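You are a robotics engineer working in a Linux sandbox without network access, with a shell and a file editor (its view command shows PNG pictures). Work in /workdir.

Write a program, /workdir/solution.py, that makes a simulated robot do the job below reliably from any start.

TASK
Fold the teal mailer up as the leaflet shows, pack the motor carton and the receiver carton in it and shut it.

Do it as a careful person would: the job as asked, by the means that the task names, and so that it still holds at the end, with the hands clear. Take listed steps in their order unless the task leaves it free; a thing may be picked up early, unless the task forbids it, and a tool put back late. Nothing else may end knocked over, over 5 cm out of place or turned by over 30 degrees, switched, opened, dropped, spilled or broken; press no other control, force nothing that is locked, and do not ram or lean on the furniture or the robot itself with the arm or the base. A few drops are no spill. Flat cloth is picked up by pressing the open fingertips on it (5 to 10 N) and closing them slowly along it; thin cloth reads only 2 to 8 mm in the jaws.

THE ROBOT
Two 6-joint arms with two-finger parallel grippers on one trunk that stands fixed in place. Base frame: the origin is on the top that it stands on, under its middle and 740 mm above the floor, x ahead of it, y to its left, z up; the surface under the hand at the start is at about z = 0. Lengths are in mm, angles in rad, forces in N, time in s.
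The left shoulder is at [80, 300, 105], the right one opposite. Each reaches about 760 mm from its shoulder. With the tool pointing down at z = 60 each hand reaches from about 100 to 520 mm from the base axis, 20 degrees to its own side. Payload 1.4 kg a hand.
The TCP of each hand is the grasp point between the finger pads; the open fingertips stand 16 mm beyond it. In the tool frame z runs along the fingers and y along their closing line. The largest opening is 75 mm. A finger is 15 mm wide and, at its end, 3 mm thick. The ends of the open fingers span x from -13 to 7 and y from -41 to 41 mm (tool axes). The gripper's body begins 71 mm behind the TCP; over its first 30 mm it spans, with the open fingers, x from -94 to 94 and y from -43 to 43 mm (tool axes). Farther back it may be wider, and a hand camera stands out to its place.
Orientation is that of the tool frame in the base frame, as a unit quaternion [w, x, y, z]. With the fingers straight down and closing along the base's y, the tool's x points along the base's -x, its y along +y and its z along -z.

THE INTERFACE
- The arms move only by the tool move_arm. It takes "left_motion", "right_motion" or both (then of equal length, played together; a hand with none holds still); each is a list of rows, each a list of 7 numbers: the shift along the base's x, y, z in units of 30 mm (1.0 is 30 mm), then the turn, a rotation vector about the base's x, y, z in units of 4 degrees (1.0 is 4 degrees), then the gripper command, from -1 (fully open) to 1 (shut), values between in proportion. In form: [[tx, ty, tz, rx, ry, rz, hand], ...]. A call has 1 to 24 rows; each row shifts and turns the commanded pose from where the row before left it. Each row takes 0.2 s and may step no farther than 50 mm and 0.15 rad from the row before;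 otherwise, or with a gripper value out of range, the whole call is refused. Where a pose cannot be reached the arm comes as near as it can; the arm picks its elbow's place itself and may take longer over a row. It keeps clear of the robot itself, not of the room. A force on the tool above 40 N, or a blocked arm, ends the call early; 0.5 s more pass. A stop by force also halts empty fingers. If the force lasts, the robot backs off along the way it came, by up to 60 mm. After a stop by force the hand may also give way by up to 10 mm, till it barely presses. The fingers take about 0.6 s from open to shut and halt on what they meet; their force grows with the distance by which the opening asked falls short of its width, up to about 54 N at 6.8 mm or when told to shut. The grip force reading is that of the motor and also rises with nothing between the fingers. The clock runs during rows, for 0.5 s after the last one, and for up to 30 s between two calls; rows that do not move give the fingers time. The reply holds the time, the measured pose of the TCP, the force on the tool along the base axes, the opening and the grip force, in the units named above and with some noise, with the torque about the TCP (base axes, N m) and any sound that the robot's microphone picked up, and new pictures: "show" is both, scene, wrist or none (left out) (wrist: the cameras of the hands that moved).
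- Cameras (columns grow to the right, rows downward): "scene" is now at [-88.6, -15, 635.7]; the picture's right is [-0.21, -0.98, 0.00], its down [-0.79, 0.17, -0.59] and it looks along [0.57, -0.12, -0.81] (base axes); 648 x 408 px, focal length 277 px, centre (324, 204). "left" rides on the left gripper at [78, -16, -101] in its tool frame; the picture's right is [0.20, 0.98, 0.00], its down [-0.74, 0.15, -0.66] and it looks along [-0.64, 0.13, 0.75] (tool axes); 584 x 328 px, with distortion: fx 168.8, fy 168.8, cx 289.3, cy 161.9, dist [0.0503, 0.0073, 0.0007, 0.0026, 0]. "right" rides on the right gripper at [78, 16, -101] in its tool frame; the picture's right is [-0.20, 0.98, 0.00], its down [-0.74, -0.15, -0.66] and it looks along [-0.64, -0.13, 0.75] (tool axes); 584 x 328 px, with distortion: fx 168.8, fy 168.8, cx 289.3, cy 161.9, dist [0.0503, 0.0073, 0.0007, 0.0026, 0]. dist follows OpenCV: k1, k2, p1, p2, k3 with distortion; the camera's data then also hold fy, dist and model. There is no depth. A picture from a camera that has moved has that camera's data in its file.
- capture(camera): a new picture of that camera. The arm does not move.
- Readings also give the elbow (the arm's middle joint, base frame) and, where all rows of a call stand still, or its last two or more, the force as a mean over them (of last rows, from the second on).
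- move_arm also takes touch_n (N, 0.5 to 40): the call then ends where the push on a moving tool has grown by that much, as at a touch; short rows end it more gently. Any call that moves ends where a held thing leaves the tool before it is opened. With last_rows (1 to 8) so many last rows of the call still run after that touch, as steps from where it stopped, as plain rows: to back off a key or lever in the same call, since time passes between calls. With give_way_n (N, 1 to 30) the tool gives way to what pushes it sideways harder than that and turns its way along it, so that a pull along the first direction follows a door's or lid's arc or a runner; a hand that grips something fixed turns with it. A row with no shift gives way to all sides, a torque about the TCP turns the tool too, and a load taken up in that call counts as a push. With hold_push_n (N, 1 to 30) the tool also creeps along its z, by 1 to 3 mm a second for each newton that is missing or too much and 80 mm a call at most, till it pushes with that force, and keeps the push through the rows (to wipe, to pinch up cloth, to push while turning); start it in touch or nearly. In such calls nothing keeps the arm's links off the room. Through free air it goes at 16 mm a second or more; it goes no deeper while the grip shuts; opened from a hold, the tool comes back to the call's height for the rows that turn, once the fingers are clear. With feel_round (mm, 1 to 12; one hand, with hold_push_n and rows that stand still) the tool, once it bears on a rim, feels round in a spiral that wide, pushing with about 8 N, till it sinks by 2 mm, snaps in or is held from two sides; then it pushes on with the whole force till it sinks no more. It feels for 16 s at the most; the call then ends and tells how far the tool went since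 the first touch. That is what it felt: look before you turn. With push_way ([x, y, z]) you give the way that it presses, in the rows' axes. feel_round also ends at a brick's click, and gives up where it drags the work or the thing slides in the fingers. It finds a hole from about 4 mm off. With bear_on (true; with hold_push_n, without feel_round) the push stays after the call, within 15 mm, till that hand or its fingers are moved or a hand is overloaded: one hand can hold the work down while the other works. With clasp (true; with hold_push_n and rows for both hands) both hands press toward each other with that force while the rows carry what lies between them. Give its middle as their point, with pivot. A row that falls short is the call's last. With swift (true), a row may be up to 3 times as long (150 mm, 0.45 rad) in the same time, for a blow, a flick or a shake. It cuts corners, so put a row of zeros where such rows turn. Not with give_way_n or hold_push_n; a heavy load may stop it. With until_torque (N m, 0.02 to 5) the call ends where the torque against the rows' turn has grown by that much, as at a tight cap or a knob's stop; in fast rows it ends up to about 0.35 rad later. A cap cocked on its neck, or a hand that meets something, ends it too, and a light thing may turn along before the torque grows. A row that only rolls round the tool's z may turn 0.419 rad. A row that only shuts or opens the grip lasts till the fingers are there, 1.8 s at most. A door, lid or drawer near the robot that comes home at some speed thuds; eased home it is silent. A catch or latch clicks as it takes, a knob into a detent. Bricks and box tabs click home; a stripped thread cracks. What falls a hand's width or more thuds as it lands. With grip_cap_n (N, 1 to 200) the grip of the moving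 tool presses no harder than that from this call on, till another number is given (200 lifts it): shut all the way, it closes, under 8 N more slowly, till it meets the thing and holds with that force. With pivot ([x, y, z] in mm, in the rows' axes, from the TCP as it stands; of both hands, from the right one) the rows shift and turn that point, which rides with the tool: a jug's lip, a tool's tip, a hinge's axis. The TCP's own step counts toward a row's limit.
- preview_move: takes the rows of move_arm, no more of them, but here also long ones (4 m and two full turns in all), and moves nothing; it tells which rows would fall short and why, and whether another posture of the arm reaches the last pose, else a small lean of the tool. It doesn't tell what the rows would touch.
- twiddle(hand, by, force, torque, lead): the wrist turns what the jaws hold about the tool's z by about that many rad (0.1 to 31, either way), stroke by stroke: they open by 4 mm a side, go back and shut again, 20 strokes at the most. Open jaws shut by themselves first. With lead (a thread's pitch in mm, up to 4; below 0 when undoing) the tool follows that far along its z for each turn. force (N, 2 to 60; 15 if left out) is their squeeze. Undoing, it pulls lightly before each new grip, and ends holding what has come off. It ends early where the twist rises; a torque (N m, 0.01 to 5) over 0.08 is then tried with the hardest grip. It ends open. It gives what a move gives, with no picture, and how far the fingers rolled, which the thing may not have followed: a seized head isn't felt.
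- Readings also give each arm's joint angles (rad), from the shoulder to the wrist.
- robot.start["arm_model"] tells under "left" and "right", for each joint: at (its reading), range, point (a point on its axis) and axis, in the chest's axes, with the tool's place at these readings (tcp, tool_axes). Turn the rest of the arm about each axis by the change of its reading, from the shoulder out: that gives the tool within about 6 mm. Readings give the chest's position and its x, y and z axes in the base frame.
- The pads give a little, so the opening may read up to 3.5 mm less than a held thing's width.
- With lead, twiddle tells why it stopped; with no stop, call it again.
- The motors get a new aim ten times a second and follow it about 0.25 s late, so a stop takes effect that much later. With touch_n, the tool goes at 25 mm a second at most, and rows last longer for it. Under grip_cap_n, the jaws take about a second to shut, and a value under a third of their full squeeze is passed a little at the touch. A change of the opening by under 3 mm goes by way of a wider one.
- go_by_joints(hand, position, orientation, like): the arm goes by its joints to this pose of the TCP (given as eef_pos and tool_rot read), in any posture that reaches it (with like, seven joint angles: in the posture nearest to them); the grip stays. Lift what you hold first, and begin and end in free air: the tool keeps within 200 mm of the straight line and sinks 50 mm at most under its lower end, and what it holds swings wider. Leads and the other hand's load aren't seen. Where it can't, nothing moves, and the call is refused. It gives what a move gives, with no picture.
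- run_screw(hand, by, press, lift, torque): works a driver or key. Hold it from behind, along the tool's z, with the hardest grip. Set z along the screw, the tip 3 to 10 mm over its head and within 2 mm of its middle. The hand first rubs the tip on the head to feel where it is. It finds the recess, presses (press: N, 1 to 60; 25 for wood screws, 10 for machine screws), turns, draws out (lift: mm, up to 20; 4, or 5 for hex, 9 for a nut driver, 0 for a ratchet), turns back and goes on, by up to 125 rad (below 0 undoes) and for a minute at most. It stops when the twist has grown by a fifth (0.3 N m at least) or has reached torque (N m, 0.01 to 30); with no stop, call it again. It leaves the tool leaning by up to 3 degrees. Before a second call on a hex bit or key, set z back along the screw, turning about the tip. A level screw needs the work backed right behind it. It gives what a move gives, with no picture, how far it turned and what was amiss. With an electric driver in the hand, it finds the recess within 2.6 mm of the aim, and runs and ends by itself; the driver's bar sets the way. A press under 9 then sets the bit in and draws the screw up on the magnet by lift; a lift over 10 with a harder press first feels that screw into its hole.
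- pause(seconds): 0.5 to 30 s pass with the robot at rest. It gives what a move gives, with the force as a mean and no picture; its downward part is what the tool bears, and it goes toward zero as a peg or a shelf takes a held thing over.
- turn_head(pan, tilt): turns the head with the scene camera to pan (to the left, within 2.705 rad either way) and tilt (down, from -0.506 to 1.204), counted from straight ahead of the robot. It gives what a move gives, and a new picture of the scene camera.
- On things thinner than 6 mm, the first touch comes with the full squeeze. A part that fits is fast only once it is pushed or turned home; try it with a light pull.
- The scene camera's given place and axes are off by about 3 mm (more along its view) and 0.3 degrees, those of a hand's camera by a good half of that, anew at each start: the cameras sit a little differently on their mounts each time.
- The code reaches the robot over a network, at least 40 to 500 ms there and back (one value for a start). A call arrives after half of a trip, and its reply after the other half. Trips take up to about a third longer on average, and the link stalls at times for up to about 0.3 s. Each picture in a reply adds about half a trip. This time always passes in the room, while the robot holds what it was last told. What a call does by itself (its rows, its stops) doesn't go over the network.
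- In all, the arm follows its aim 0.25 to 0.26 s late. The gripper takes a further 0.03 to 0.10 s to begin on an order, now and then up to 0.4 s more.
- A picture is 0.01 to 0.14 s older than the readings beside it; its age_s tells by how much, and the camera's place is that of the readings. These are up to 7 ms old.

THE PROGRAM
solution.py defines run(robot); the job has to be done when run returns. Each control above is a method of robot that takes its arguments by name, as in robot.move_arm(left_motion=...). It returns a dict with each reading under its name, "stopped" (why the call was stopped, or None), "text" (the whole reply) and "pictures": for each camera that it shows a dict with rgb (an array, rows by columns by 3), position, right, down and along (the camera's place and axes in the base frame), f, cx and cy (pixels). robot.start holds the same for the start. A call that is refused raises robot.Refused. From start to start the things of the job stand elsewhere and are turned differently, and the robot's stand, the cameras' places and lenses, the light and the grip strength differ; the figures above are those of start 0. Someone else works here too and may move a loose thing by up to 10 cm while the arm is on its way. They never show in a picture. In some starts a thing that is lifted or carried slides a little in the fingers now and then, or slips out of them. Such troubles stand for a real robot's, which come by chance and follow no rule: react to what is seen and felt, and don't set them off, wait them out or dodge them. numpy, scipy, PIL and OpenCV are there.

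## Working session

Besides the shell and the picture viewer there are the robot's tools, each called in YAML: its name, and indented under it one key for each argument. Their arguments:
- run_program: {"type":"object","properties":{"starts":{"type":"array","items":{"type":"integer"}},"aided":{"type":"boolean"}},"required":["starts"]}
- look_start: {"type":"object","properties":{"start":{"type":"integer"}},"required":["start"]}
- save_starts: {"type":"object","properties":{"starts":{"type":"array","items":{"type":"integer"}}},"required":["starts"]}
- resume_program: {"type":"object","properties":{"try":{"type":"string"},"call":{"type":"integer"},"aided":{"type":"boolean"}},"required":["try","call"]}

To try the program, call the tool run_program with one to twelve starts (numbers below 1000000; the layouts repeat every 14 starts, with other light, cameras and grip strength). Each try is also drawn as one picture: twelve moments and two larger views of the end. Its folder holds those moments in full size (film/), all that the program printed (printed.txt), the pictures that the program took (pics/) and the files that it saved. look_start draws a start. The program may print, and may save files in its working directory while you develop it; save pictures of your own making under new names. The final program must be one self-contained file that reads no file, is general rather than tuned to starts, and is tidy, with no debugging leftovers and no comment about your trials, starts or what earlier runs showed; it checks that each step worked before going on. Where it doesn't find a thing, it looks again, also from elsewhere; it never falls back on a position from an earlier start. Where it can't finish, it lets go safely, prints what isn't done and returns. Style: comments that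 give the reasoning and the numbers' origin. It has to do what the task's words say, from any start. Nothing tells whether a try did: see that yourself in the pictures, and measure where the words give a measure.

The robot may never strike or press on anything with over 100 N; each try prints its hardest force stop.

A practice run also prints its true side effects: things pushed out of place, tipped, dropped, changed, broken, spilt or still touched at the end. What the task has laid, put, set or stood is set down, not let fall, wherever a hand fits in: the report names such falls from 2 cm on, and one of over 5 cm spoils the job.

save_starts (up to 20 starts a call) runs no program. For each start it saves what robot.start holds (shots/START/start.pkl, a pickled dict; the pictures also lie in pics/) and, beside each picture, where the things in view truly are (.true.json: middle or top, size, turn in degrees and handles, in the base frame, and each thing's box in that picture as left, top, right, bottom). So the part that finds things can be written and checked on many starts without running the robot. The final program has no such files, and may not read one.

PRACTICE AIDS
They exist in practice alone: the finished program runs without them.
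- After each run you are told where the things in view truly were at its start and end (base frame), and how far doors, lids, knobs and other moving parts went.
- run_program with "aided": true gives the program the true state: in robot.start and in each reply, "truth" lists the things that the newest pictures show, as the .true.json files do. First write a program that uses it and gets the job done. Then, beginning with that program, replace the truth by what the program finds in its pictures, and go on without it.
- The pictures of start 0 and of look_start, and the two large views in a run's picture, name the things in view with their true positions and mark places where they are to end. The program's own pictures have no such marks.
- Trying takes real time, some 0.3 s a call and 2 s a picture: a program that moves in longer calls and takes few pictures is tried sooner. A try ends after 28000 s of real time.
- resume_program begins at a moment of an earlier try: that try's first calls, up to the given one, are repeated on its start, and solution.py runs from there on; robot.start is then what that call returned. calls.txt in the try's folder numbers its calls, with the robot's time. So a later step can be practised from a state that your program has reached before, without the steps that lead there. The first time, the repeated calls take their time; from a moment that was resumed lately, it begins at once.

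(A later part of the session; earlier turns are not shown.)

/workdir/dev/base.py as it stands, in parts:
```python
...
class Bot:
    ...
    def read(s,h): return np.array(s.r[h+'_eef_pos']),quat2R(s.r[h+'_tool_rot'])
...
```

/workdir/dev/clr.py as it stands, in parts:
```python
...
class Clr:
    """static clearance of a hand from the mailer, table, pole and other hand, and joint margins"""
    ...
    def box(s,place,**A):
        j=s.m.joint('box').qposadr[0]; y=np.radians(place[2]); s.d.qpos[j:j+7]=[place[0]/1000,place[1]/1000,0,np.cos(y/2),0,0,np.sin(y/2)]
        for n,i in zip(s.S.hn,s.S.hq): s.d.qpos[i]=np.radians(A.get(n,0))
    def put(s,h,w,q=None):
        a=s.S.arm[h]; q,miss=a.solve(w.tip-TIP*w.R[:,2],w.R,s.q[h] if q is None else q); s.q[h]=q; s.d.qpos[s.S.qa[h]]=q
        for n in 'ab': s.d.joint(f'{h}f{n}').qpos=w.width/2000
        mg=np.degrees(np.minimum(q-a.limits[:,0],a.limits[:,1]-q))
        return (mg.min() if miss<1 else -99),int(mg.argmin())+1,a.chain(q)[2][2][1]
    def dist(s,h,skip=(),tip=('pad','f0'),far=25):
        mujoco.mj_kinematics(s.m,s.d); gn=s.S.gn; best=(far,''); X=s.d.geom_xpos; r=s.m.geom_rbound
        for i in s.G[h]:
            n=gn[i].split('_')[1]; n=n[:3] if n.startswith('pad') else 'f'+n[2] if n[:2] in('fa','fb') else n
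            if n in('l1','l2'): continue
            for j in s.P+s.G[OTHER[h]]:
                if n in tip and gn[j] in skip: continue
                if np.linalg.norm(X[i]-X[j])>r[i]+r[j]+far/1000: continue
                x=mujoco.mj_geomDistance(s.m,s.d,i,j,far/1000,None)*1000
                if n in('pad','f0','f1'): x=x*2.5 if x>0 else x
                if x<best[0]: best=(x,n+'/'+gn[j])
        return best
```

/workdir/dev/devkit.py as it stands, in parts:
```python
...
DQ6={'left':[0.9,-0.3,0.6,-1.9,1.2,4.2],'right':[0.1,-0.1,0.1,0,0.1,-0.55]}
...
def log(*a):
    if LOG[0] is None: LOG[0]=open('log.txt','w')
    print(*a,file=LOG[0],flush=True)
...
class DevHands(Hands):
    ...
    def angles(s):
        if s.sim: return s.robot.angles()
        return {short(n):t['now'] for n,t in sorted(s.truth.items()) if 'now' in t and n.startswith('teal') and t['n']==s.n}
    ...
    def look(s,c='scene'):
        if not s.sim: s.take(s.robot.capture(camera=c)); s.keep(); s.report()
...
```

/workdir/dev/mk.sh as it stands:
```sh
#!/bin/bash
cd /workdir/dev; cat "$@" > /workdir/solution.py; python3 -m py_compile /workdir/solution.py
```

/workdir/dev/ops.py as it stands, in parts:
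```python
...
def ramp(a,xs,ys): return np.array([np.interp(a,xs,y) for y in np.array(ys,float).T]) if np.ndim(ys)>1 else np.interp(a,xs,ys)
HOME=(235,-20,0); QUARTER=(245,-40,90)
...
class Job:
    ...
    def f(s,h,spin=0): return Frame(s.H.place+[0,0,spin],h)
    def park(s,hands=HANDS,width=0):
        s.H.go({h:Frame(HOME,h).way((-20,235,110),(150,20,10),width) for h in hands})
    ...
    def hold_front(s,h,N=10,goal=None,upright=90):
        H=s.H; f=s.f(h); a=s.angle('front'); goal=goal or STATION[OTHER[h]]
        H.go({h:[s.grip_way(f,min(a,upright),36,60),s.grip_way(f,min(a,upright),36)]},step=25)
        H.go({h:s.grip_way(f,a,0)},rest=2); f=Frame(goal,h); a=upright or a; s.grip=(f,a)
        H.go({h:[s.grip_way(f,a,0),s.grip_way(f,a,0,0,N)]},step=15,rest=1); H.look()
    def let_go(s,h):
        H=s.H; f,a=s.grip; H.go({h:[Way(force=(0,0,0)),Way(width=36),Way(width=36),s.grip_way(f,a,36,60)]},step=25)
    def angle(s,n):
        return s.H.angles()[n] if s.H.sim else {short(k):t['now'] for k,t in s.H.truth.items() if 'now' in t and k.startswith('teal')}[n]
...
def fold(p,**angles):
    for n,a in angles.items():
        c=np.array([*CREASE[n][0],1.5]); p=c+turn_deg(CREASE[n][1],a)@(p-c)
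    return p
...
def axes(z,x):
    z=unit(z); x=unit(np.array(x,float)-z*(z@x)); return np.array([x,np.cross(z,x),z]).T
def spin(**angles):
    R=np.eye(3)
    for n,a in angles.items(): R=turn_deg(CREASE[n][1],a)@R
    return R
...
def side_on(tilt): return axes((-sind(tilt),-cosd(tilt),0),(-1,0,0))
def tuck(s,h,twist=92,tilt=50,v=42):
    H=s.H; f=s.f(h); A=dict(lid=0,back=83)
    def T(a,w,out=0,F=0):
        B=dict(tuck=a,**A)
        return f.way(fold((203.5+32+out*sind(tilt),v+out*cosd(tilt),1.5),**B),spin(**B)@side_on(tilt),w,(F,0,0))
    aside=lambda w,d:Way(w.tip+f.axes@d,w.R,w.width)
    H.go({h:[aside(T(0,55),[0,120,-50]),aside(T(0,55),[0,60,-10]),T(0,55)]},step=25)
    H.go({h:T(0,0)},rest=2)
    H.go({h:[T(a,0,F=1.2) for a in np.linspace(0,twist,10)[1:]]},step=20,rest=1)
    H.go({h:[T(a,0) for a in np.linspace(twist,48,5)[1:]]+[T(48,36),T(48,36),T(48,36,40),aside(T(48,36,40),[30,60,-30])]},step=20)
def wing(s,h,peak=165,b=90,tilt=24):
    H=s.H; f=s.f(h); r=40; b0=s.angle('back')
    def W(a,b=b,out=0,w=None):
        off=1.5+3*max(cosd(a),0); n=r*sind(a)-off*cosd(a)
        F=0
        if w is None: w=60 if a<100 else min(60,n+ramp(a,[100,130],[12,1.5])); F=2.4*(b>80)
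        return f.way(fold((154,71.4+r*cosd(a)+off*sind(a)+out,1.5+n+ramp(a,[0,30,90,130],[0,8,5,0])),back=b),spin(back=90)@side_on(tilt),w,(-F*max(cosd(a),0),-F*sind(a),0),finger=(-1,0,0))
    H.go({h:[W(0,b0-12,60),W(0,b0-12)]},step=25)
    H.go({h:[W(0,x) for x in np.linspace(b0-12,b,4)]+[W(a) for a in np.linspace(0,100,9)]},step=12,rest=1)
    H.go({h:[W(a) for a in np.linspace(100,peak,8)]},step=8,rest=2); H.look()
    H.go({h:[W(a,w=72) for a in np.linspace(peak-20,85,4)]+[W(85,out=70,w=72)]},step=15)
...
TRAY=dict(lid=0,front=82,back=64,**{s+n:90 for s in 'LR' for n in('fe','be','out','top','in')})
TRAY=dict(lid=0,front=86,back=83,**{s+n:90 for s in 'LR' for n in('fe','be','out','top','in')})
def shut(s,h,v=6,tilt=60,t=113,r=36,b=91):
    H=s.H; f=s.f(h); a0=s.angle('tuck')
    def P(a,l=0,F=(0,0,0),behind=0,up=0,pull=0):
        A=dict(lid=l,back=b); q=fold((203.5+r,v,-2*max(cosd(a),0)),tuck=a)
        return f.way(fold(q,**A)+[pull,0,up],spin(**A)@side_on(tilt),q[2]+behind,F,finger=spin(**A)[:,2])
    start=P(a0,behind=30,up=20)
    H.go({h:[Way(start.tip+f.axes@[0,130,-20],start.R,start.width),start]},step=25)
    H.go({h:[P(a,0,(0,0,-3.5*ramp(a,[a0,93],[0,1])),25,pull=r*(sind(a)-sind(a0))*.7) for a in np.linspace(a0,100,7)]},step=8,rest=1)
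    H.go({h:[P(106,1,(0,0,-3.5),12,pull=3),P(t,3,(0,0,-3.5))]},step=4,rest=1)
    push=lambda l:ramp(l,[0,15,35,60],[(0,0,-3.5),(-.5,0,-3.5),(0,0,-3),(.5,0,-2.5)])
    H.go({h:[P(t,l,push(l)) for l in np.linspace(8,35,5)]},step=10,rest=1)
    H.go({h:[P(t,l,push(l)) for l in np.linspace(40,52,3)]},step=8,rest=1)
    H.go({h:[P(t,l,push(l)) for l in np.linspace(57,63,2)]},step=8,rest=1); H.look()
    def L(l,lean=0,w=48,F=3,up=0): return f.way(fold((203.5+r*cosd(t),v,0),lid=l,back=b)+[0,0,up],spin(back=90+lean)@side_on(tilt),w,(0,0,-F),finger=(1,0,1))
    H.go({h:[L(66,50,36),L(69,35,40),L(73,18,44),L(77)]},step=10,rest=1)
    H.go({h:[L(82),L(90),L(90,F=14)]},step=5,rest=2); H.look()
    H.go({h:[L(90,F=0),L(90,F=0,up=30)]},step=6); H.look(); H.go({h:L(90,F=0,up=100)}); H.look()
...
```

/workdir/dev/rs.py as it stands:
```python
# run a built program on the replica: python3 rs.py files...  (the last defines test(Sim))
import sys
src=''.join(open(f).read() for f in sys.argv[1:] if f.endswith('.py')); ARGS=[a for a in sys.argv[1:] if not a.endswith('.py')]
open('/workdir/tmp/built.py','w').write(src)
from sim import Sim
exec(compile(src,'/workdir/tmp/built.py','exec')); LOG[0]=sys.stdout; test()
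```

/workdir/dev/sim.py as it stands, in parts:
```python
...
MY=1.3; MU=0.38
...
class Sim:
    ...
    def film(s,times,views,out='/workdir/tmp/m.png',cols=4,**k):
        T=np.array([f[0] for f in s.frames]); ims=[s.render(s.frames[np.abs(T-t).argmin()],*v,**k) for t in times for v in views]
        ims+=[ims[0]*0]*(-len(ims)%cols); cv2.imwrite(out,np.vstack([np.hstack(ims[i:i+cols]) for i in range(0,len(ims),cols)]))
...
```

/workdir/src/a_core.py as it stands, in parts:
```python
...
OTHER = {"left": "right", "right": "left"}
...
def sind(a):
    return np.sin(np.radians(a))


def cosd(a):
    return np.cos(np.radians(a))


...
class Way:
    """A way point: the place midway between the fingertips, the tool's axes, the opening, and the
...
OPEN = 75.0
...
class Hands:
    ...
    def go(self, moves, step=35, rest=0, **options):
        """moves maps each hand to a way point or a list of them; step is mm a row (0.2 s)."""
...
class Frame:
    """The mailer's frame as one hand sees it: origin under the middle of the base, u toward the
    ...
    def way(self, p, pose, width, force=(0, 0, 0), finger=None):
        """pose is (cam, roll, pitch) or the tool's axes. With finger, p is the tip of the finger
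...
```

```bash
cd /workdir/dev; python3 - <<'EOF'
s=open('ops.py').read()
i=s.index('def tuck(s,h'); j=s.index('def wing(s,h')
s=s[:i]+'''def tuck(s,h,peak=110,twist=94,tilt=55,hold=24,v=12,N=2):
    H=s.H; f=s.f(h); o=OTHER[h]; g=s.f(o); A=dict(lid=s.angle('lid'),back=s.angle('back')); r=44
    def G(w,out=0,F=(0,0,0)): return g.way(fold((158+out*sind(hold),60+out*cosd(hold),1.5),**A),spin(**A)@side_on(hold),w,F)
    def T(a,w,out=0):
        B=dict(tuck=a,**A)
        return f.way(fold((203.5+34+out*sind(tilt),v+out*cosd(tilt),1.5),**B),spin(**B)@side_on(tilt),w)
    aside=lambda w,d:Way(w.tip+f.axes@d,w.R,w.width)
    H.go({o:[G(55,90),G(55)]},step=25)
    H.go({o:G(0)},rest=2)
    H.go({h:[aside(T(0,50),[0,150,-50]),aside(T(0,50),[0,90,-10]),aside(T(0,50),[0,50,0]),T(0,50)]},step=25)
    H.go({h:T(0,0)},rest=2)
    H.go({h:[T(a,0) for a in np.linspace(0,twist,10)[1:]]},step=20,rest=1)
    H.go({h:[T(a,0) for a in np.linspace(twist,48,5)[1:]]+[T(48,30),T(48,30),T(48,30,40)]},step=20)
    a0=48; push=lambda a:N*ramp(a,[a0,a0+40],[0,1])*np.array([-cosd(a)*(a<90),0,-sind(a)])
    def W(a,out=0,load=1):
        off=1.5+3*max(cosd(a),0); n=r*sind(a)-off*cosd(a)
        return f.way(fold((203.5+r*cosd(a)+off*sind(a)+out,v+out,1.5+n),**A),spin(**A)@side_on(tilt),60,load*push(a),finger=(-1,0,0))
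    H.go({h:[W(a0,25),W(a0-8)]},step=20)
    H.go({h:[W(a) for a in np.linspace(a0,90,6)]},step=15,rest=1)
    H.go({h:[W(a) for a in np.linspace(90,peak,4)]},step=8,rest=1); H.look()
    H.go({h:[W(a,load=0) for a in np.linspace(peak-15,55,4)]+[W(55,15,0),aside(W(55,15,0),[0,90,0])]},step=15)
    H.go({o:[G(55),G(55),G(55),G(55,90)]},step=25)
'''+s[j:]
i=s.index('def shut(s,h'); 
s=s[:i]+'''def shut(s,h,v=4,tilt=60,t=112,r=38,b=91,k=0.7,err=(0,0,0)):
    H=s.H; f=s.f(h); a0=s.angle('tuck'); f.origin=f.origin+err
    D=lambda a:np.array([-sind(a),0,cosd(a)])
    def P(a,l=0,lean=0,behind=0,up=0,load=1):
        A=dict(lid=l,back=b); q=fold((203.5+r,v,-1.5*max(cosd(a+l-lean),0)),tuck=a,**A); n=spin(**A)[:,2]
        R=spin(back=90+lean); w=(q-fold((150,0,0),**A))@n/(R[:,2]@n)
        Mt=160*ramp(a,[a0,t],[.15,1]); N2=Mt/r; d=(q-w*R[:,2]-fold((110,v,0),**A))@spin(**A)[:,0]
        N1=max(0,170*ramp(l,[0,15],[0,1])-N2*(r+93.5*cosd(a)))/d*(behind==0)
        F=k*load*(N1*D(l+90)+N2*D(l+a+90)); F[0]=min(F[0],0.5)
        return f.way(q+[0,0,up],R@side_on(tilt),min(OPEN,w+behind),F,finger=R[:,2])
    start=P(a0,behind=18,up=20,load=0)
    H.go({h:[Way(start.tip+f.axes@[0,130,-20],start.R,start.width),start]},step=25)
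    H.go({h:[P(a,ramp(a,[a0,85],[0,2]),0,ramp(a,[a0,100],[18,10])) for a in np.linspace(a0,100,6)]},step=8,rest=1)
    H.go({h:[P(104,2,0,4),P(t-5,4)]},step=4,rest=1)
    lean=lambda l:ramp(l,[12,60],[0,33])
    H.go({h:[P(t-4,l,lean(l)) for l in np.linspace(8,35,5)]},step=10,rest=1)
    H.go({h:[P(t,l,lean(l)) for l in np.linspace(40,52,3)]},step=8,rest=1); H.look()
    H.go({h:[P(t,l,lean(l)) for l in np.linspace(57,62,2)]},step=8,rest=1); H.look()
    def L(l,lean=0,w=55,F=3,up=0,d=68): return f.way(fold((110+d,v,0),lid=l,back=b)+[0,0,up],spin(back=90+lean)@side_on(tilt),w,(0,0,-F),finger=(1,0,1))
    H.go({h:[L(64,26,54),L(67,16,58),L(71,8,60),L(77,0,60)]},step=10,rest=1)
    H.go({h:[L(82,w=60),L(90,w=60),L(90,w=60,F=12)]},step=5,rest=2); H.look()
    H.go({h:[L(90,w=60,F=0),L(90,w=60,F=0,up=30)]},step=6); H.look(); H.go({h:L(90,w=60,F=0,up=100)}); H.look()
Job.shut=shut
'''
open('ops.py','w').write(s)
EOF
cat > m3.py <<'EOF'
def test():
    S=Sim(place=(243,-64,6),edge=400,angles=dict(TRAY,back=90,front=82,tuck=62,Lwing=90,Rwing=90)); H=DevHands(S); J=Job(H)
    try:
        J.park(); J.t2=J.H.reading['t']; J.shut('right')
    except GiveUp as e: log('GIVEUP',e)
    log('peak',np.degrees(S.peak[S.hn.index('tuck')]))
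    S.film(np.linspace(J.t2+3,J.t2+19,12),[(96,5)],c=(250,-60,120),sc=1.2,hide=('left','Lwing'))
EOF
python3 rs.py ../src/a_core.py devkit.py ops.py m3.py
```

```text
#1 t1.8 l [ -1.8 281.1 111.2] err [-3.1  0.7  1.2] F [ 0.4 -0.3 -0.6] w 0
#1 t1.8 r [-50.6 186.7 111.2] err [-2.8 -0.3  1.2] F [ 0.3 -0.3 -1. ] w 0
     [243. -64.   6.] tilt 0 front=82 back=90 tuck=61 Lfe=90 Lbe=90 Lout=90 Ltop=90 Lin=90 Lwing=90 Rfe=90 Rbe=90 Rout=90 Rtop=90 Rin=90 Rwing=90 | click L:1 click R:1
#2 t5.5 r [ 39.7   2.1 195.2] err [ 0.1 -1.9 -0.4] F [-0.1  0.6  0.9] w 51.8
     [243. -64.   6.] tilt 0  | 
#3 t7.6 r [ 25.3   4.7 148. ] err [-4.9  0.7 -0.8] F [ 1.3 -0.  -2.4] w 49.3
     [243. -64.   6.] tilt 0 lid=3 tuck=101 | r_pad/tuck:3
#4 t8.7 r [ 23.4   4.6 146.3] err [0.3 0.6 3.6] F [ 0.7 -0.8 -4.4] w 38.6
     [243. -64.   6.] tilt 0 lid=6 tuck=103 | r_pad/lid:3 r_pad/tuck:4
#5 t10.4 r [-14.6   4.2 117.6] err [-2.2 -0.5  3.8] F [ 1.9 -1.  -5.1] w 40.9
     [244.3 -63.3   5.7] tilt 0 back=92 lid=35 | r_pad/tuck:4 r_pad/lid:4
#6 t11.7 r [-31.9   4.2  94.3] err [-1.6 -3.3  2.3] F [ 1.5 -0.  -3.4] w 41.6
     [253.2 -59.5   5.7] tilt 0 lid=56 tuck=93 Lwing=88 Rwing=88 | r_pad/tuck:4 r_pad/lid:6
#7 t12.6 r [-39.1   4.3  81.1] err [-1.4 -2.8  2.1] F [ 1.8 -0.2 -3.2] w 43.3
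     [258.2 -59.7   5.5] tilt 0 front=84 lid=66 tuck=85 | r_pad/tuck:6 r_pad/lid:4
#8 t14.7 r [-53.7   5.8  78.1] err [7.7 0.  0. ] F [-1.5  0.  -1.9] w 60.1
     [256.  -61.5   5.4] tilt 0 lid=78 tuck=62 | r_pad/tuck:1 r_pad/lid:3
#9 t16.8 r [-54.3   5.4  66.9] err [ 8.6 -0.6  4.1] F [ -0.8  -1.1 -13.2] w 59.9
     [255.7 -61.3   5.4] tilt 0 lid=86 tuck=20 | r_pad/lid:16
#10 t18.9 r [-46.7   5.4  95.6] err [ 6.8 -1.5  2.8] F [-1.1 -0.3 -0.4] w 60.0
     [246.3 -61.6   5. ] tilt 0 lid=63 tuck=48 | r_pad/lid:15
#11 t19.6 r [-44.7   5.8 164.5] err [3.5 0.4 1.7] F [-0.5 -0.6 -0.6] w 60.0
     [241.3 -64.4   4.1] tilt 0 lid=45 tuck=49 | r_pad/lid:1 r_pad/tuck:0
peak 115.0
```

```bash
cd /workdir/dev; cat > t.py <<'EOF'
def test():
    C=Clr(); r=38; v=4
    for place in [(243,-64,6),(243,-64,-8),(245,-35,8),(245,-20,-8),(260,-64,0),(260,-20,0),(225,-64,0),(250,10,0)]:
      f=Frame(place,'right')
      for tilt in (30,40,50,60,70):
        out=[]
        for dl in (0,10,20,30):
            C.q=dict(C.q0); worst=(99,0); wc=(99,'')
            C.put('left',Frame(HOME,'left').way((-20,235,110),(150,20,10),0))
            for a,l,up,w in ((62,0,20,52),(62,0,0,52),(85,0,0,52),(110,0,0,40),(110,20,0,40),(110,40,0,40),(110,55,0,40),(110,64,0,40)):
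                B=dict(tuck=a,lid=l,back=91); C.box(place,**dict(TRAY,Lwing=90,Rwing=90,front=82,**B))
                R=spin(back=90+l-dl*(1 if a>100 else 0.5 if a>80 else 0))
                m=C.put('right',f.way(fold((203.5+r,v,0),**B)+[0,0,up],R@side_on(tilt),w,finger=R[:,2]))
                d=C.dist('right',skip=('tuck','lid','front'),tip=('pad','f0','f1'))
                worst=min(worst,(round(m[0]),m[1],l)); wc=min(wc,(round(d[0]),d[1]))
            out.append(f'{dl}:{worst}{wc}' if worst[0]>0 and wc[0]>0 else '-')
        print(place,tilt,*out)
EOF
python3 rs.py ../src/a_core.py devkit.py ops.py clr.py t.py
```

```text
(243, -64, 6) 30 - - - -
(243, -64, 6) 40 - - - -
(243, -64, 6) 50 0:(1, 3, 64)(5, 'f2/front') - - -
(243, -64, 6) 60 0:(9, 3, 64)(9, 'f2/front') - - -
(243, -64, 6) 70 0:(4, 4, 0)(13, 'f2/front') 10:(4, 4, 0)(11, 'f2/lid') - -
(243, -64, -8) 30 - - - -
(243, -64, -8) 40 - 10:(6, 3, 64)(3, 'f2/front') - -
(243, -64, -8) 50 0:(11, 3, 64)(5, 'f2/front') - - -
(243, -64, -8) 60 0:(18, 4, 0)(2, 'm5/pole') 10:(18, 4, 0)(8, 'f2/lid') - -
(243, -64, -8) 70 - - - -
(245, -35, 8) 30 - - - -
(245, -35, 8) 40 - - - -
(245, -35, 8) 50 0:(4, 3, 64)(5, 'f2/front') - - -
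(245, -35, 8) 60 0:(12, 3, 64)(9, 'f2/front') - - -
(245, -35, 8) 70 0:(3, 4, 0)(7, 'm5/pole') 10:(3, 4, 0)(11, 'f2/lid') - -
(245, -20, -8) 30 - - - -
(245, -20, -8) 40 - - - -
(245, -20, -8) 50 0:(18, 3, 64)(5, 'f2/front') - - -
(245, -20, -8) 60 - - - -
(245, -20, -8) 70 - - - -
(260, -64, 0) 30 - - - -
(260, -64, 0) 40 - - - -
(260, -64, 0) 50 0:(4, 3, 64)(5, 'f2/front') - 20:(16, 4, 0)(8, 'f2/lid') -
(260, -64, 0) 60 - - - -
(260, -64, 0) 70 0:(5, 4, 0)(13, 'f2/front') 10:(5, 4, 0)(11, 'f2/lid') - -
(260, -20, 0) 30 - - - -
(260, -20, 0) 40 - - - -
(260, -20, 0) 50 - - - -
(260, -20, 0) 60 0:(15, 4, 0)(9, 'f2/front') - - -
(260, -20, 0) 70 0:(5, 4, 0)(5, 'm5/pole') - - -
(225, -64, 0) 30 - - - -
(225, -64, 0) 40 - - - -
(225, -64, 0) 50 - - - -
(225, -64, 0) 60 0:(15, 4, 0)(9, 'f2/front') - - -
(225, -64, 0) 70 - - - -
(250, 10, 0) 30 - - - -
(250, 10, 0) 40 - - - -
(250, 10, 0) 50 0:(17, 3, 64)(5, 'f2/front') - 20:(26, 4, 0)(8, 'f2/lid') 30:(18, 4, 0)(8, 'f2/lid')
(250, 10, 0) 60 - - - -
(250, 10, 0) 70 - 10:(4, 4, 0)(8, 'm6/pole') 20:(1, 4, 0)(11, 'f2/lid') -
```

```bash
cd /workdir/dev; sed -i "s/out.append(f'{dl}:{worst}{wc}' if worst\[0\]>0 and wc\[0\]>0 else '-')/out.append(f'{dl}:{worst}{wc}'.replace(' ','') if worst[0]>-3 else '-')/; s/for tilt in (30,40,50,60,70)/for tilt in (40,50,60)/; s/if x<best\[0\]/if x<best[0] and x!=0/" t.py clr.py; python3 rs.py ../src/a_core.py devkit.py ops.py clr.py t.py
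```

```text
(243, -64, 6) 40 - 10:(2,3,64)(3,'f2/front') 20:(9,3,64)(6,'f2/front') 30:(10,4,0)(5,'f2/lid')
(243, -64, 6) 50 0:(1,3,64)(5,'f2/front') 10:(8,3,64)(7,'f2/lid') 20:(12,4,0)(8,'f2/lid') 30:(3,4,0)(8,'f2/lid')
(243, -64, 6) 60 0:(9,3,64)(9,'f2/front') 10:(12,4,0)(8,'f2/lid') 20:(5,4,0)(9,'f2/lid') -
(243, -64, -8) 40 0:(2,3,64)(0,'f2/front') 10:(6,3,64)(3,'f2/front') 20:(11,3,64)(6,'f2/front') 30:(15,3,64)(5,'f2/lid')
(243, -64, -8) 50 0:(11,3,64)(5,'f2/front') 10:(15,3,64)(7,'f2/lid') 20:(20,3,64)(8,'f2/lid') 30:(18,4,0)(8,'f2/lid')
(243, -64, -8) 60 0:(18,4,0)(2,'m5/pole') 10:(18,4,0)(8,'f2/lid') 20:(16,4,0)(9,'f2/lid') 30:(8,4,0)(10,'f2/lid')
(245, -35, 8) 40 0:(-2,3,64)(0,'f2/front') 10:(5,3,64)(3,'f2/front') 20:(11,3,64)(6,'f2/front') 30:(13,4,0)(5,'f2/lid')
(245, -35, 8) 50 0:(4,3,64)(5,'f2/front') 10:(11,3,64)(7,'f2/lid') 20:(14,4,0)(8,'f2/lid') 30:(4,4,0)(8,'f2/lid')
(245, -35, 8) 60 0:(12,3,64)(9,'f2/front') 10:(12,4,0)(8,'f2/lid') 20:(5,4,0)(9,'f2/lid') -
(245, -20, -8) 40 0:(9,3,64)(0,'f2/front') 10:(13,3,64)(3,'f2/front') 20:(17,3,64)(6,'f2/front') 30:(21,3,64)(5,'f2/lid')
(245, -20, -8) 50 0:(18,3,64)(5,'f2/front') 10:(23,3,64)(7,'f2/lid') 20:(27,3,64)(8,'f2/lid') 30:(25,4,0)(8,'f2/lid')
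(245, -20, -8) 60 0:(20,4,0)(-14,'m5/pole') 10:(20,4,0)(8,'f2/lid') 20:(19,4,0)(9,'f2/lid') 30:(12,4,0)(10,'f2/lid')
(260, -64, 0) 40 0:(-2,3,64)(0,'f2/front') 10:(4,3,64)(3,'f2/front') 20:(10,3,64)(6,'f2/front') 30:(15,3,64)(5,'f2/lid')
(260, -64, 0) 50 0:(4,3,64)(5,'f2/front') 10:(11,3,64)(7,'f2/lid') 20:(16,4,0)(8,'f2/lid') 30:(7,4,0)(8,'f2/lid')
(260, -64, 0) 60 0:(13,3,64)(9,'f2/front') 10:(13,4,0)(8,'f2/lid') 20:(8,4,0)(9,'f2/lid') 30:(-2,4,0)(10,'f2/lid')
(260, -20, 0) 40 0:(4,3,64)(0,'f2/front') 10:(9,3,64)(3,'f2/front') 20:(15,3,64)(6,'f2/front') 30:(20,3,64)(5,'f2/lid')
(260, -20, 0) 50 0:(11,3,64)(5,'f2/front') 10:(17,3,64)(7,'f2/lid') 20:(22,4,0)(8,'f2/lid') 30:(13,4,0)(8,'f2/lid')
(260, -20, 0) 60 0:(15,4,0)(9,'f2/front') 10:(15,4,0)(8,'f2/lid') 20:(11,4,0)(9,'f2/lid') 30:(1,4,0)(10,'f2/lid')
(225, -64, 0) 40 0:(-2,3,64)(0,'f2/front') 10:(4,3,64)(3,'f2/front') 20:(9,3,64)(6,'f2/front') 30:(14,3,64)(5,'f2/lid')
(225, -64, 0) 50 0:(6,3,64)(8,'f2/lid') 10:(11,3,64)(7,'f2/lid') 20:(16,3,64)(8,'f2/lid') 30:(12,4,0)(8,'f2/lid')
(225, -64, 0) 60 0:(15,4,0)(9,'f2/front') 10:(15,4,0)(8,'f2/lid') 20:(12,4,0)(9,'f2/lid') 30:(3,4,0)(10,'f2/lid')
(250, 10, 0) 40 0:(9,3,64)(0,'f2/front') 10:(14,3,64)(3,'f2/front') 20:(19,3,64)(6,'f2/front') 30:(23,3,64)(5,'f2/lid')
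(250, 10, 0) 50 0:(17,3,64)(5,'f2/front') 10:(22,3,64)(7,'f2/lid') 20:(26,4,0)(8,'f2/lid') 30:(18,4,0)(8,'f2/lid')
(250, 10, 0) 60 0:(17,4,0)(9,'f2/front') 10:(17,4,0)(8,'f2/lid') 20:(13,4,0)(9,'f2/lid') 30:(4,4,0)(10,'f2/lid')
```

```bash
cd /workdir/dev; python3 - <<'EOF'
s=open('ops.py').read()
i=s.index('def shut(s,h'); 
s=s[:i]+'''def shut(s,h,v=4,tilt=50,t=113,r=38,b=91,k=0.7,dl=20,err=(0,0,0),end=63,cap=0.5):
    H=s.H; f=s.f(h); a0=s.angle('tuck'); f.origin=f.origin+err
    D=lambda a:np.array([-sind(a),0,cosd(a)])
    def P(a,l=0,lean=0,behind=0,up=0,load=1):
        A=dict(lid=l,back=b); q=fold((203.5+r,v,-1.5*max(cosd(a+l-lean),0)),tuck=a,**A); n=spin(**A)[:,2]
        R=spin(back=90+lean); w=(q-fold((150,0,0),**A))@n/(R[:,2]@n)
        Mt=160*ramp(a,[a0,t],[.15,1]); N2=Mt/r; d=(q-w*R[:,2]-fold((110,v,0),**A))@spin(**A)[:,0]
        N1=max(0,170*ramp(l,[0,15],[0,1])-N2*(r+93.5*cosd(a)))/d*(behind==0)
        F=k*load*(N1*D(l+90)+N2*D(l+a+90)); F[0]=min(F[0],cap)
        return f.way(q+[0,0,up],R@side_on(tilt),min(OPEN,w+behind),F,finger=R[:,2])
    start=P(a0,behind=18,up=20,load=0)
    H.go({h:[Way(start.tip+f.axes@[0,130,-20],start.R,start.width),start]},step=25)
    H.go({h:[P(a,ramp(a,[a0,85],[0,2]),ramp(a,[75,100],[0,3-dl]),ramp(a,[a0,100],[18,12])) for a in np.linspace(a0,100,6)]},step=8,rest=1)
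    H.go({h:[P(104,3,3-dl,5),P(t,4,4-dl)]},step=4,rest=1)
    H.go({h:[P(t,l,l-dl) for l in np.linspace(8,35,5)]},step=10,rest=1)
    H.go({h:[P(t,l,l-dl) for l in np.linspace(40,52,3)]},step=8,rest=1); H.look()
    H.go({h:[P(t,l,l-dl) for l in np.linspace(57,end,2)]},step=8,rest=1); H.look()
    d=93.5-r*sind(t-90+dl)/cosd(dl)
    def L(l,lean=0,w=55,F=3,up=0): return f.way(fold((110+d,v,0),lid=l,back=b)+[0,0,up],spin(back=90+lean)@side_on(tilt),w,(0,0,-F),finger=(1,0,1))
    H.go({h:[L(end+1,end-dl-6,w) for w in(44,49,54)]+[L(end+3,24,58),L(end+7,12,60),L(77,0,60)]},step=10,rest=1)
    H.go({h:[L(82,w=60),L(90,w=60),L(90,w=60,F=12)]},step=5,rest=2); H.look()
    H.go({h:[L(90,w=60,F=0),L(90,w=60,F=0,up=30)]},step=6); H.look(); H.go({h:L(90,w=60,F=0,up=100)}); H.look()
Job.shut=shut
'''
open('ops.py','w').write(s)
EOF
cat > m3.py <<'EOF'
def one(a,film=False):
    import sim; a=dict(a); sim.MY=a.pop('MY',1.3); VERB[0]=2 if film else 0
    S=Sim(place=(245,-20,-8),edge=400,angles=dict(TRAY,back=a.pop('back',90),front=a.pop('front',82),tuck=a.pop('tuck',62),Lwing=90,Rwing=90)); H=DevHands(S); J=Job(H)
    try:
        J.park(); J.t2=J.H.reading['t']; J.shut('right',**a)
    except GiveUp as e: log('GIVEUP',e)
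    if film: S.film(np.linspace(J.t2+3,J.t2+19,12),[(96,5)],c=(250,-20,120),sc=1.2,hide=('left','Lwing'))
    A=S.angles(); return 'peak %.0f lid %.0f tuck %.0f'%(np.degrees(S.peak[S.hn.index('tuck')]),A['lid'],A['tuck']),S.place()[0]
CASES=[{},dict(err=(3,0,0)),dict(err=(-3,0,0)),dict(err=(0,0,3)),dict(err=(0,0,-3)),dict(MY=.8),dict(MY=1.6),dict(tuck=55),dict(tuck=70),dict(front=89),dict(back=87),dict(err=(-3,0,3))]
def test():
    if ARGS and ARGS[0]=='one': print(one(eval(ARGS[1]),True)); return
    import multiprocessing as mp
    for base in ARGS or ['{}']:
        cs=[dict(eval(base),**c) for c in CASES]
        with mp.Pool(2) as p:
            for c,r in zip(cs,p.map(one,cs)): print(c,*r)
EOF
time python3 rs.py ../src/a_core.py devkit.py ops.py m3.py one {}; time python3 rs.py ../src/a_core.py devkit.py ops.py m3.py
```

```text
#1 t1.8 l [-65.6 228.5 111.2] err [-3.2 -0.1  1.2] F [ 0.4 -0.2 -0.6] w 0
#1 t1.8 r [  0.2 237.3 111.2] err [-2.8  0.4  1.2] F [ 0.2 -0.3 -1. ] w 0
     [245. -20.  -8.] tilt 0 front=82 back=90 tuck=61 Lfe=90 Lbe=90 Lout=90 Ltop=90 Lin=90 Lwing=90 Rfe=90 Rbe=90 Rout=90 Rtop=90 Rin=90 Rwing=90 | click L:1 click R:1
#2 t5.3 r [ 39.7   2.1 195.1] err [ 0.1 -1.9 -0.5] F [-0.1  0.8  0.8] w 51.8
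     [245. -20.  -8.] tilt 0  | 
#3 t7.6 r [ 28.3   5.  139.4] err [-2.8  0.7 -1.6] F [ 1.  -0.1 -2.5] w 53.8
     [245.3 -19.7  -8. ] tilt 0 lid=3 tuck=103 | r_pad/tuck:3
#4 t8.9 r [ 25.9   4.8 136.8] err [2.1 1.  3.2] F [ 0.  -1.2 -4.1] w 40.0
     [245.8 -20.2  -8.3] tilt 0 lid=5 tuck=111 | r_pad/tuck:4 r_pad/lid:7
#5 t11.2 r [-11.7   4.6 113.4] err [-2.   0.5  2. ] F [ 1.5 -1.2 -4.2] w 40.0
     [246.  -20.   -8.3] tilt 0 back=92 lid=36 Lwing=88 Rwing=88 | r_pad/tuck:4 r_pad/lid:4
#6 t12.7 r [-25.    4.5  92.8] err [-2.3 -0.3  0. ] F [ 1.5 -0.5 -2.8] w 40.1
     [247.3 -19.6  -8.3] tilt 0 lid=54 tuck=109 | r_pad/tuck:4 r_pad/lid:4
#7 t13.8 r [-30.1   4.6  77.8] err [-1.9 -0.4 -1.3] F [ 1.1 -0.1 -1.7] w 40.1
     [248.2 -19.7  -8.5] tilt 0 lid=66 | r_pad/tuck:4 r_pad/lid:5
#8 t16.1 r [-29.    4.4  83.2] err [10.2 -1.1  5.5] F [-1.6 -1.7 -5. ] w 60.1
     [238.2 -18.2  -9.1] tilt 0 tuck=99 | r_f0/front:5 r_pad/tuck:3 r_pad/lid:6
#9 t18.2 r [-33.    4.7  62.5] err [ 7.9 -0.9 -0.3] F [-1.7  1.3 -9.7] w 60.0
     [238.2 -18.2  -9.1] tilt 0 lid=91 tuck=87 | r_pad/lid:12
#10 t20.1 r [-37.3   6.3  93.5] err [3.1 0.4 0.6] F [-0.6 -0.3 -0. ] w 60.0
     [237.7 -17.8  -9.1] tilt 0  | r_pad/lid:12
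#11 t21.0 r [-36.9   5.3 164.7] err [ 3.4 -0.6  1.9] F [-0.6 -0.3 -0.3] w 60.0
('peak 115 lid 90 tuck 88', array([237.7, -17.8,  -9.1]))
{} peak 115 lid 90 tuck 88 [237.7 -17.8  -9.1]
{'err': (3, 0, 0)} peak 115 lid 90 tuck 88 [247.1 -18.5  -8.5]
{'err': (-3, 0, 0)} peak 115 lid 90 tuck 88 [232.6 -17.6  -9.5]
{'err': (0, 0, 3)} peak 115 lid 90 tuck 88 [252.9 -21.5  -8.2]
{'err': (0, 0, -3)} peak 115 lid 90 tuck 88 [233.2 -18.1  -9.4]
{'MY': 0.8} peak 115 lid 90 tuck 88 [229.9 -19.1 -10.4]
{'MY': 1.6} peak 115 lid 90 tuck 88 [245.9 -18.   -8.4]
{'tuck': 55} peak 106 lid 89 tuck 88 [232.  -18.9 -10.4]
{'tuck': 70} peak 128 lid 84 tuck 93 [243.4 -19.2  -8.5]
{'front': 89} peak 115 lid 90 tuck 88 [235.6 -17.7  -9.5]
{'back': 87} peak 115 lid 31 tuck 46 [162.5 -17.8  -7.1]
{'err': (-3, 0, 3)} peak 115 lid 90 tuck 88 [247.7 -20.2  -8.8]
real	0m2.639s
user	0m2.693s
sys	0m0.075s

real	0m11.875s
user	0m22.229s
sys	0m0.155s
```

```bash
cd /workdir/dev; cat > m1.py <<'EOF'
def flaps(J):
    J.t0=J.H.reading['t']; J.tuck('right'); J.park(); J.H.look()
    J.hold_front('right',10,(248,-35,8),82); J.wing('left'); J.park(['left']); J.let_go('right'); J.park()
    J.hold_front('left',10,(245,-18,-10),82); J.wing('right'); J.park(['right']); J.let_go('left'); J.park(); J.t2=J.H.reading['t']; J.H.look()
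    J.shut('right'); J.park(); J.H.look()
def run(robot):
    H=DevHands(robot,DQ6,('054_start6',166)); J=Job(H)
    try:
        H.look(); flaps(J)
    except GiveUp as e: log('GIVEUP',e)
def test():
    S=Sim(place=(241,-11,0),edge=400,angles=TRAY); H=DevHands(S); J=Job(H)
    try:
        J.park(); flaps(J)
    except GiveUp as e: log('GIVEUP',e)
EOF
python3 rs.py ../src/a_core.py devkit.py ops.py m1.py | grep -E "^  |GIVE" | cut -c1-170; ./mk.sh ../src/a_core.py devkit.py ops.py m1.py
```

```text
     [241. -11.   0.] tilt 0 front=85 back=83 Lfe=90 Lbe=90 Lout=90 Ltop=90 Lin=90 Rfe=90 Rbe=90 Rout=90 Rtop=90 Rin=90 | click L:1 click R:1
     [241. -11.   0.] tilt 0  | 
     [240.3 -10.9  -0. ] tilt 0  | l_pad/lid:32 l_pad/Lwing:28
     [241.7 -11.2   0.1] tilt 0 front=84 | l_pad/lid:32 l_pad/Lwing:28
     [241.7 -11.3   0.1] tilt 0  | l_pad/lid:41 l_pad/Lwing:28 r_pad/tuck:60
     [243.5 -12.   -0.7] tilt 0 tuck=92 | l_pad/lid:46 l_pad/Lwing:28 r_pad/tuck:85 r_f0/tuck:0
     [243.  -11.9  -0. ] tilt 0 tuck=47 | l_pad/lid:48 l_pad/Lwing:29 r_pad/tuck:73
     [242.4 -11.9   0. ] tilt 0  | l_pad/lid:32 l_pad/Lwing:29
     [241.4 -11.3  -0.6] tilt 0 tuck=87 | l_pad/lid:48 l_pad/Lwing:28 r_pad/tuck:4
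     [241.4 -11.3  -0.6] tilt 0 tuck=105 | l_pad/lid:46 l_pad/Lwing:22 r_pad/tuck:4
     [241.4 -11.8  -0.1] tilt 0 tuck=56 | l_pad/lid:48 l_pad/Lwing:28 r_pad/tuck:4
     [241.4 -11.8  -0.1] tilt 0  | l_pad/lid:27 l_pad/Lwing:24
     [241.4 -11.8  -0.1] tilt 0 tuck=55 | 
     [241.4 -11.8  -0.1] tilt 0  | 
     [240.9 -11.7  -0.1] tilt 0  | r_pad/front:60
     [246.7 -36.1   7.3] tilt 1 tuck=53 | r_pad/front:60
     [246.4 -36.1   7.5] tilt 1  | r_pad/front:60
     [247.2 -38.4   6.7] tilt 5 front=87 back=92 lid=3 Lwing=98 | r_pad/front:60 l_f1/Lwing:1 l_f0/Lwing:2 l_pad/Lwing:4
     [251.7 -47.6   3.1] tilt 0 front=83 tuck=51 Lwing=155 | l_pad/Lwing:7 r_pad/front:60 l_pad/lid:10
     [247.1 -45.4   6.1] tilt 0 back=90 lid=0 Lwing=89 | l_pad/Lwing:3 r_pad/front:61
     [246.4 -45.1   6.6] tilt 0  | r_pad/front:60
     [245.3 -44.2   7.3] tilt 0  | r_pad/front:60
     [245.3 -44.2   7.3] tilt 0 back=88 Lwing=87 | 
     [245.3 -44.2   7.3] tilt 0  | 
     [244.8 -44.3   7.4] tilt 0  | l_pad/front:60
     [244.3 -15.3  -8.8] tilt 1  | l_pad/front:60
     [243.6 -15.5  -9.3] tilt 1 back=86 tuck=50 Lwing=85 | l_pad/front:60
     [244.1 -13.7  -8.7] tilt 4 front=87 back=92 lid=3 Rwing=100 | l_pad/front:60 r_f1/Rwing:1 r_f0/Rwing:2 r_pad/Rwing:4 l_rail/Lwing:1
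     [249.6  -4.4  -4.8] tilt 0 front=84 Rwing=156 | l_pad/front:61 r_pad/Rwing:5 r_pad/lid:7
     [244.4  -6.7  -8.2] tilt 0 back=90 lid=0 Rwing=89 | l_pad/front:60 r_pad/Rwing:3
     [243.8  -6.9  -8.6] tilt 0 Lwing=83 | l_pad/front:60
     [242.6  -7.9  -9.4] tilt 0  | l_pad/front:60
     [242.6  -7.9  -9.4] tilt 0 back=88 Rwing=87 | 
     [244.2  -5.4  -8.8] tilt 0  | 
     [244.1   2.1  -7.9] tilt 9 back=86 tuck=56 | r_pad/tuck:8
     [242.6   6.   -7.7] tilt 3 tuck=46 Rwing=86 | r_pad/tuck:9 r_f1/tuck:1
     [229.7   5.3  -9.9] tilt 0 back=92 lid=14 Lwing=82 | r_f1/tuck:1 r_pad/tuck:9 r_f2/tuck:4 r_pad/lid:7 r_f3/tuck:2 r_rail/tuck:2 r_f4/tuck:0
     [229.2   5.9 -10.3] tilt 0 lid=28 tuck=51 Lwing=86 | r_rail/tuck:3 r_f3/tuck:2 r_pad/lid:4 r_f3/lid:2
     [230.8   7.3 -10.6] tilt 0 lid=40 Lwing=87 Rwing=87 | r_rail/tuck:6 r_f3/tuck:4 r_pad/lid:8 r_f3/lid:2 r_f4/tuck:0
     [232.3  16.9 -11.6] tilt 0 lid=24 tuck=39 | r_rail/tuck:2 r_pad/lid:11 r_f3/tuck:4 r_f4/tuck:1 r_f2/tuck:3
     [234.6  25.1 -11.6] tilt 0 tuck=44 | r_rail/tuck:10 r_f3/tuck:6 r_f4/tuck:6 r_pad/lid:16
     [205.2  22.5 -14.1] tilt 0 lid=14 tuck=47 | r_rail/tuck:11 r_f3/tuck:5 r_f4/tuck:7 r_pad/lid:15
     [185.3  11.6 -15.5] tilt 2 lid=11 | r_rail/tuck:0 r_f4/tuck:1 r_pad/lid:2 r_pad/tuck:1 r_f2/tuck:0
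     [ 126.7 -122.3  -79.9] tilt 61 back=83 tuck=36 Lwing=86 Rwing=86 | r_f2/tuck:15 r_f1/tuck:9 r_pad/tuck:107 r_f3/tuck:12 r_f0/tuck:22
```

```bash
cd /workdir/dev; python3 - <<'EOF'
s=open('ops.py').read()
s=s.replace("a0=s.angle('tuck'); f.origin=f.origin+err","a0=s.angle('tuck'); b0=s.angle('back'); f.origin=f.origin+err")
s=s.replace("A=dict(lid=l,back=b); q=fold((203.5+r,v,-1.5*max","A=dict(lid=l,back=ramp(a,[a0+10,95],[b0,b])); q=fold((203.5+r,v,-1.5*max")
s=s.replace("start=P(a0,behind=18,up=20,load=0)\n    H.go({h:[Way(start.tip+f.axes@[0,130,-20],start.R,start.width),start]},step=25)","start=P(a0,behind=18,up=30,load=0)\n    H.go({h:[Way(start.tip+f.axes@[0,150,-30],start.R,start.width),Way(start.tip+f.axes@[0,90,0]),start]},step=25)")
open('ops.py','w').write(s)
EOF
sed -i "s/dict(back=87),/dict(back=87),dict(back=83),dict(tuck=50,back=86),/" m3.py
python3 rs.py ../src/a_core.py devkit.py ops.py m3.py; python3 rs.py ../src/a_core.py devkit.py ops.py m1.py | grep -E "^  |GIVE" | cut -c1-170 | tail -12
```

```text
{} peak 115 lid 90 tuck 88 [235.6 -17.5  -9.2]
{'err': (3, 0, 0)} peak 115 lid 90 tuck 88 [246.9 -18.6  -8.7]
{'err': (-3, 0, 0)} peak 115 lid 90 tuck 88 [232.2 -17.3  -9.6]
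{'err': (0, 0, 3)} peak 115 lid 90 tuck 88 [252.5 -20.9  -8.3]
{'err': (0, 0, -3)} peak 115 lid 90 tuck 88 [233.3 -17.3  -9.1]
{'MY': 0.8} peak 115 lid 90 tuck 88 [229.7 -19.4 -10. ]
{'MY': 1.6} peak 115 lid 90 tuck 88 [247.1 -17.4  -8.5]
{'tuck': 55} peak 105 lid 90 tuck 88 [230.6 -19.1 -11.4]
{'tuck': 70} peak 128 lid 84 tuck 92 [243.2 -18.8  -8.5]
{'front': 89} peak 115 lid 90 tuck 88 [235.3 -17.5  -9.3]
{'back': 87} peak 115 lid 90 tuck 88 [237.3 -17.8  -9.2]
{'back': 83} peak 115 lid 90 tuck 88 [235.2 -17.8  -9.2]
{'tuck': 50, 'back': 86} peak 101 lid 46 tuck 42 [253.7 -19.4  -8.3]
{'err': (-3, 0, 3)} peak 115 lid 90 tuck 88 [244.4 -19.7  -9. ]
     [243.8  -6.9  -8.6] tilt 0 Lwing=83 | l_pad/front:60
     [242.6  -7.9  -9.4] tilt 0  | l_pad/front:60
     [242.6  -7.9  -9.4] tilt 0 back=88 Rwing=87 | 
     [242.6  -7.9  -9.4] tilt 0  | 
     [242.6  -7.9  -9.4] tilt 0 lid=9 tuck=96 | r_pad/tuck:4
     [242.6  -7.9  -9.5] tilt 0 tuck=104 Rwing=86 | r_pad/tuck:5 r_pad/lid:7
     [244.7  -7.2  -9.5] tilt 0 back=92 lid=37 Lwing=87 Rwing=87 | r_pad/tuck:5 r_pad/lid:3
     [247.9  -7.5  -9.7] tilt 0 lid=56 tuck=103 | r_pad/tuck:4 r_pad/lid:4
     [249.4  -8.8 -10.2] tilt 0 lid=68 tuck=101 | r_pad/tuck:4 r_pad/lid:4
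     [228.   -8.8 -12.1] tilt 0 tuck=99 | r_f0/front:5 r_pad/tuck:3 r_pad/lid:6
     [227.9  -7.3 -12.1] tilt 0 lid=90 tuck=88 | r_pad/lid:7 r_pad/front:9
     [227.4  -6.6 -12.1] tilt 0  | r_pad/front:9 r_pad/lid:4
```

```bash
cd /workdir/dev; ./mk.sh ../src/a_core.py devkit.py ops.py m1.py
```

```text
(no output)
```

resume_program:
  try: "054_start6"
  call: 166
  aided: true

```text
start 6: the program ran to its end; ended at 551 s after 58 calls; force stops 0; side effects: none; picture: runs/057_start6/film.png
truly, at the start (base frame, mm): teal mailer middle [261.0, -83.0, 2.0], turned 99.0 degrees; motor carton middle [277.0, -357.0, 10.0], turned -53.0 degrees; teal mailer inside top [257.0, -84.0, 3.0], turned 99.0 degrees; receiver carton middle [250.0, 218.0, 9.0], turned -4.0 degrees; teal mailer left inner wall middle [288.0, -262.0, 2.0], turned to -0.0 degrees (shut 90.0, open 0.0); teal mailer left front ear middle [353.0, -171.0, 2.0], turned to -0.0 degrees (shut 90.0, open 0.0); teal mailer left wall top middle [283.0, -229.0, 2.0], turned to -0.0 degrees (shut 90.0, open 0.0); teal mailer left outer wall middle [278.0, -196.0, 2.0], turned to -0.0 degrees (shut 90.0, open 0.0); teal mailer left back ear middle [199.0, -195.0, 2.0], turned to 0.0 degrees (shut 90.0, open 0.0); teal mailer front wall middle [339.0, -71.0, 2.0], turned to 0.0 degrees (shut 90.0, open 0.0); teal mailer right inner wall middle [233.0, 96.0, 2.0], turned to -0.0 degrees (shut 90.0, open 0.0); teal mailer right front ear middle [322.0, 29.0, 2.0], turned to -0.0 degrees (shut 90.0, open 0.0); teal mailer right wall top middle [238.0, 63.0, 2.0], turned to -0.0 degrees (shut 90.0, open 0.0); teal mailer left lid wing middle [120.0, -200.0, 2.0], turned to 0.0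 degrees (shut 90.0, open 0.0); teal mailer back wall middle [182.0, -95.0, 2.0], turned to -0.0 degrees (shut 90.0, open 0.0); teal mailer right outer wall middle [243.0, 30.0, 2.0], turned to -0.0 degrees (shut 90.0, open 0.0)
truly, at the end (base frame, mm): teal mailer middle [218.0, -13.0, 2.0], turned -101.0 degrees; motor carton middle [277.0, -357.0, 10.0], turned -53.0 degrees; teal mailer inside top [222.0, -14.0, 3.0], turned -101.0 degrees; receiver carton middle [274.0, 252.0, 9.0], turned -6.0 degrees; teal mailer left wall top middle [232.0, 66.0, 63.0], turned to 80.3 degrees (shut 90.0, open 0.0); teal mailer right wall top middle [203.0, -92.0, 63.0], turned to 80.2 degrees (shut 90.0, open 0.0); teal mailer left front ear middle [201.0, 72.0, 33.0], turned to 89.5 degrees (shut 90.0, open 0.0); teal mailer left outer wall middle [233.0, 69.0, 32.0], turned to 89.6 degrees (shut 90.0, open 0.0); teal mailer left lid wing middle [228.0, 59.0, 49.0], turned to 88.8 degrees (shut 90.0, open 0.0); teal mailer left inner wall middle [232.0, 62.0, 34.0], turned to 99.0 degrees (shut 90.0, open 0.0); teal mailer right outer wall middle [202.0, -95.0, 32.0], turned to 89.6 degrees (shut 90.0, open 0.0); teal mailer right back ear middle [230.0, -97.0, 30.0], turned to 89.4 degrees (shut 90.0, open 0.0); teal mailer right lid wing middle [202.0, -83.0, 49.0], turned to 91.6 degrees (shut 90.0, open 0.0); teal mailer right inner wall middle [204.0, -88.0, 34.0], turned to 99.0 degrees (shut 90.0, open 0.0); teal mailer left back ear middle [259.0, 61.0, 30.0], turned to 89.4 degrees (shut 90.0, open 0.0); teal mailer right front ear middle [171.0, -86.0, 33.0], turned to 89.5 degrees (shut 90.0, open 0.0)
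truly, parts that move: teal mailer left inner wall turns from 90 (shut) to 0 (open) degrees: -0 at the start, -0 to 99 on the way, 99 at the end; teal mailer left front ear turns from 90 (shut) to 0 (open) degrees: -0 at the start, -0 to 89.5 on the way, 89.5 at the end; teal mailer left wall top turns from 90 (shut) to 0 (open) degrees: -0 at the start, -0 to 80.5 on the way, 80.3 at the end; teal mailer left outer wall turns from 90 (shut) to 0 (open) degrees: -0 at the start, -0 to 89.6 on the way, 89.6 at the end; teal mailer left back ear turns from 90 (shut) to 0 (open) degrees: 0 at the start, 0 to 89.4 on the way, 89.4 at the end; teal mailer front wall turns from 90 (shut) to 0 (open) degrees: 0 at the start, 0 to 90 on the way, 81.4 at the end; teal mailer right inner wall turns from 90 (shut) to 0 (open) degrees: -0 at the start, -0 to 99.4 on the way, 99 at the end; teal mailer right front ear turns from 90 (shut) to 0 (open) degrees: -0 at the start, -0 to 89.5 on the way, 89.5 at the end
```

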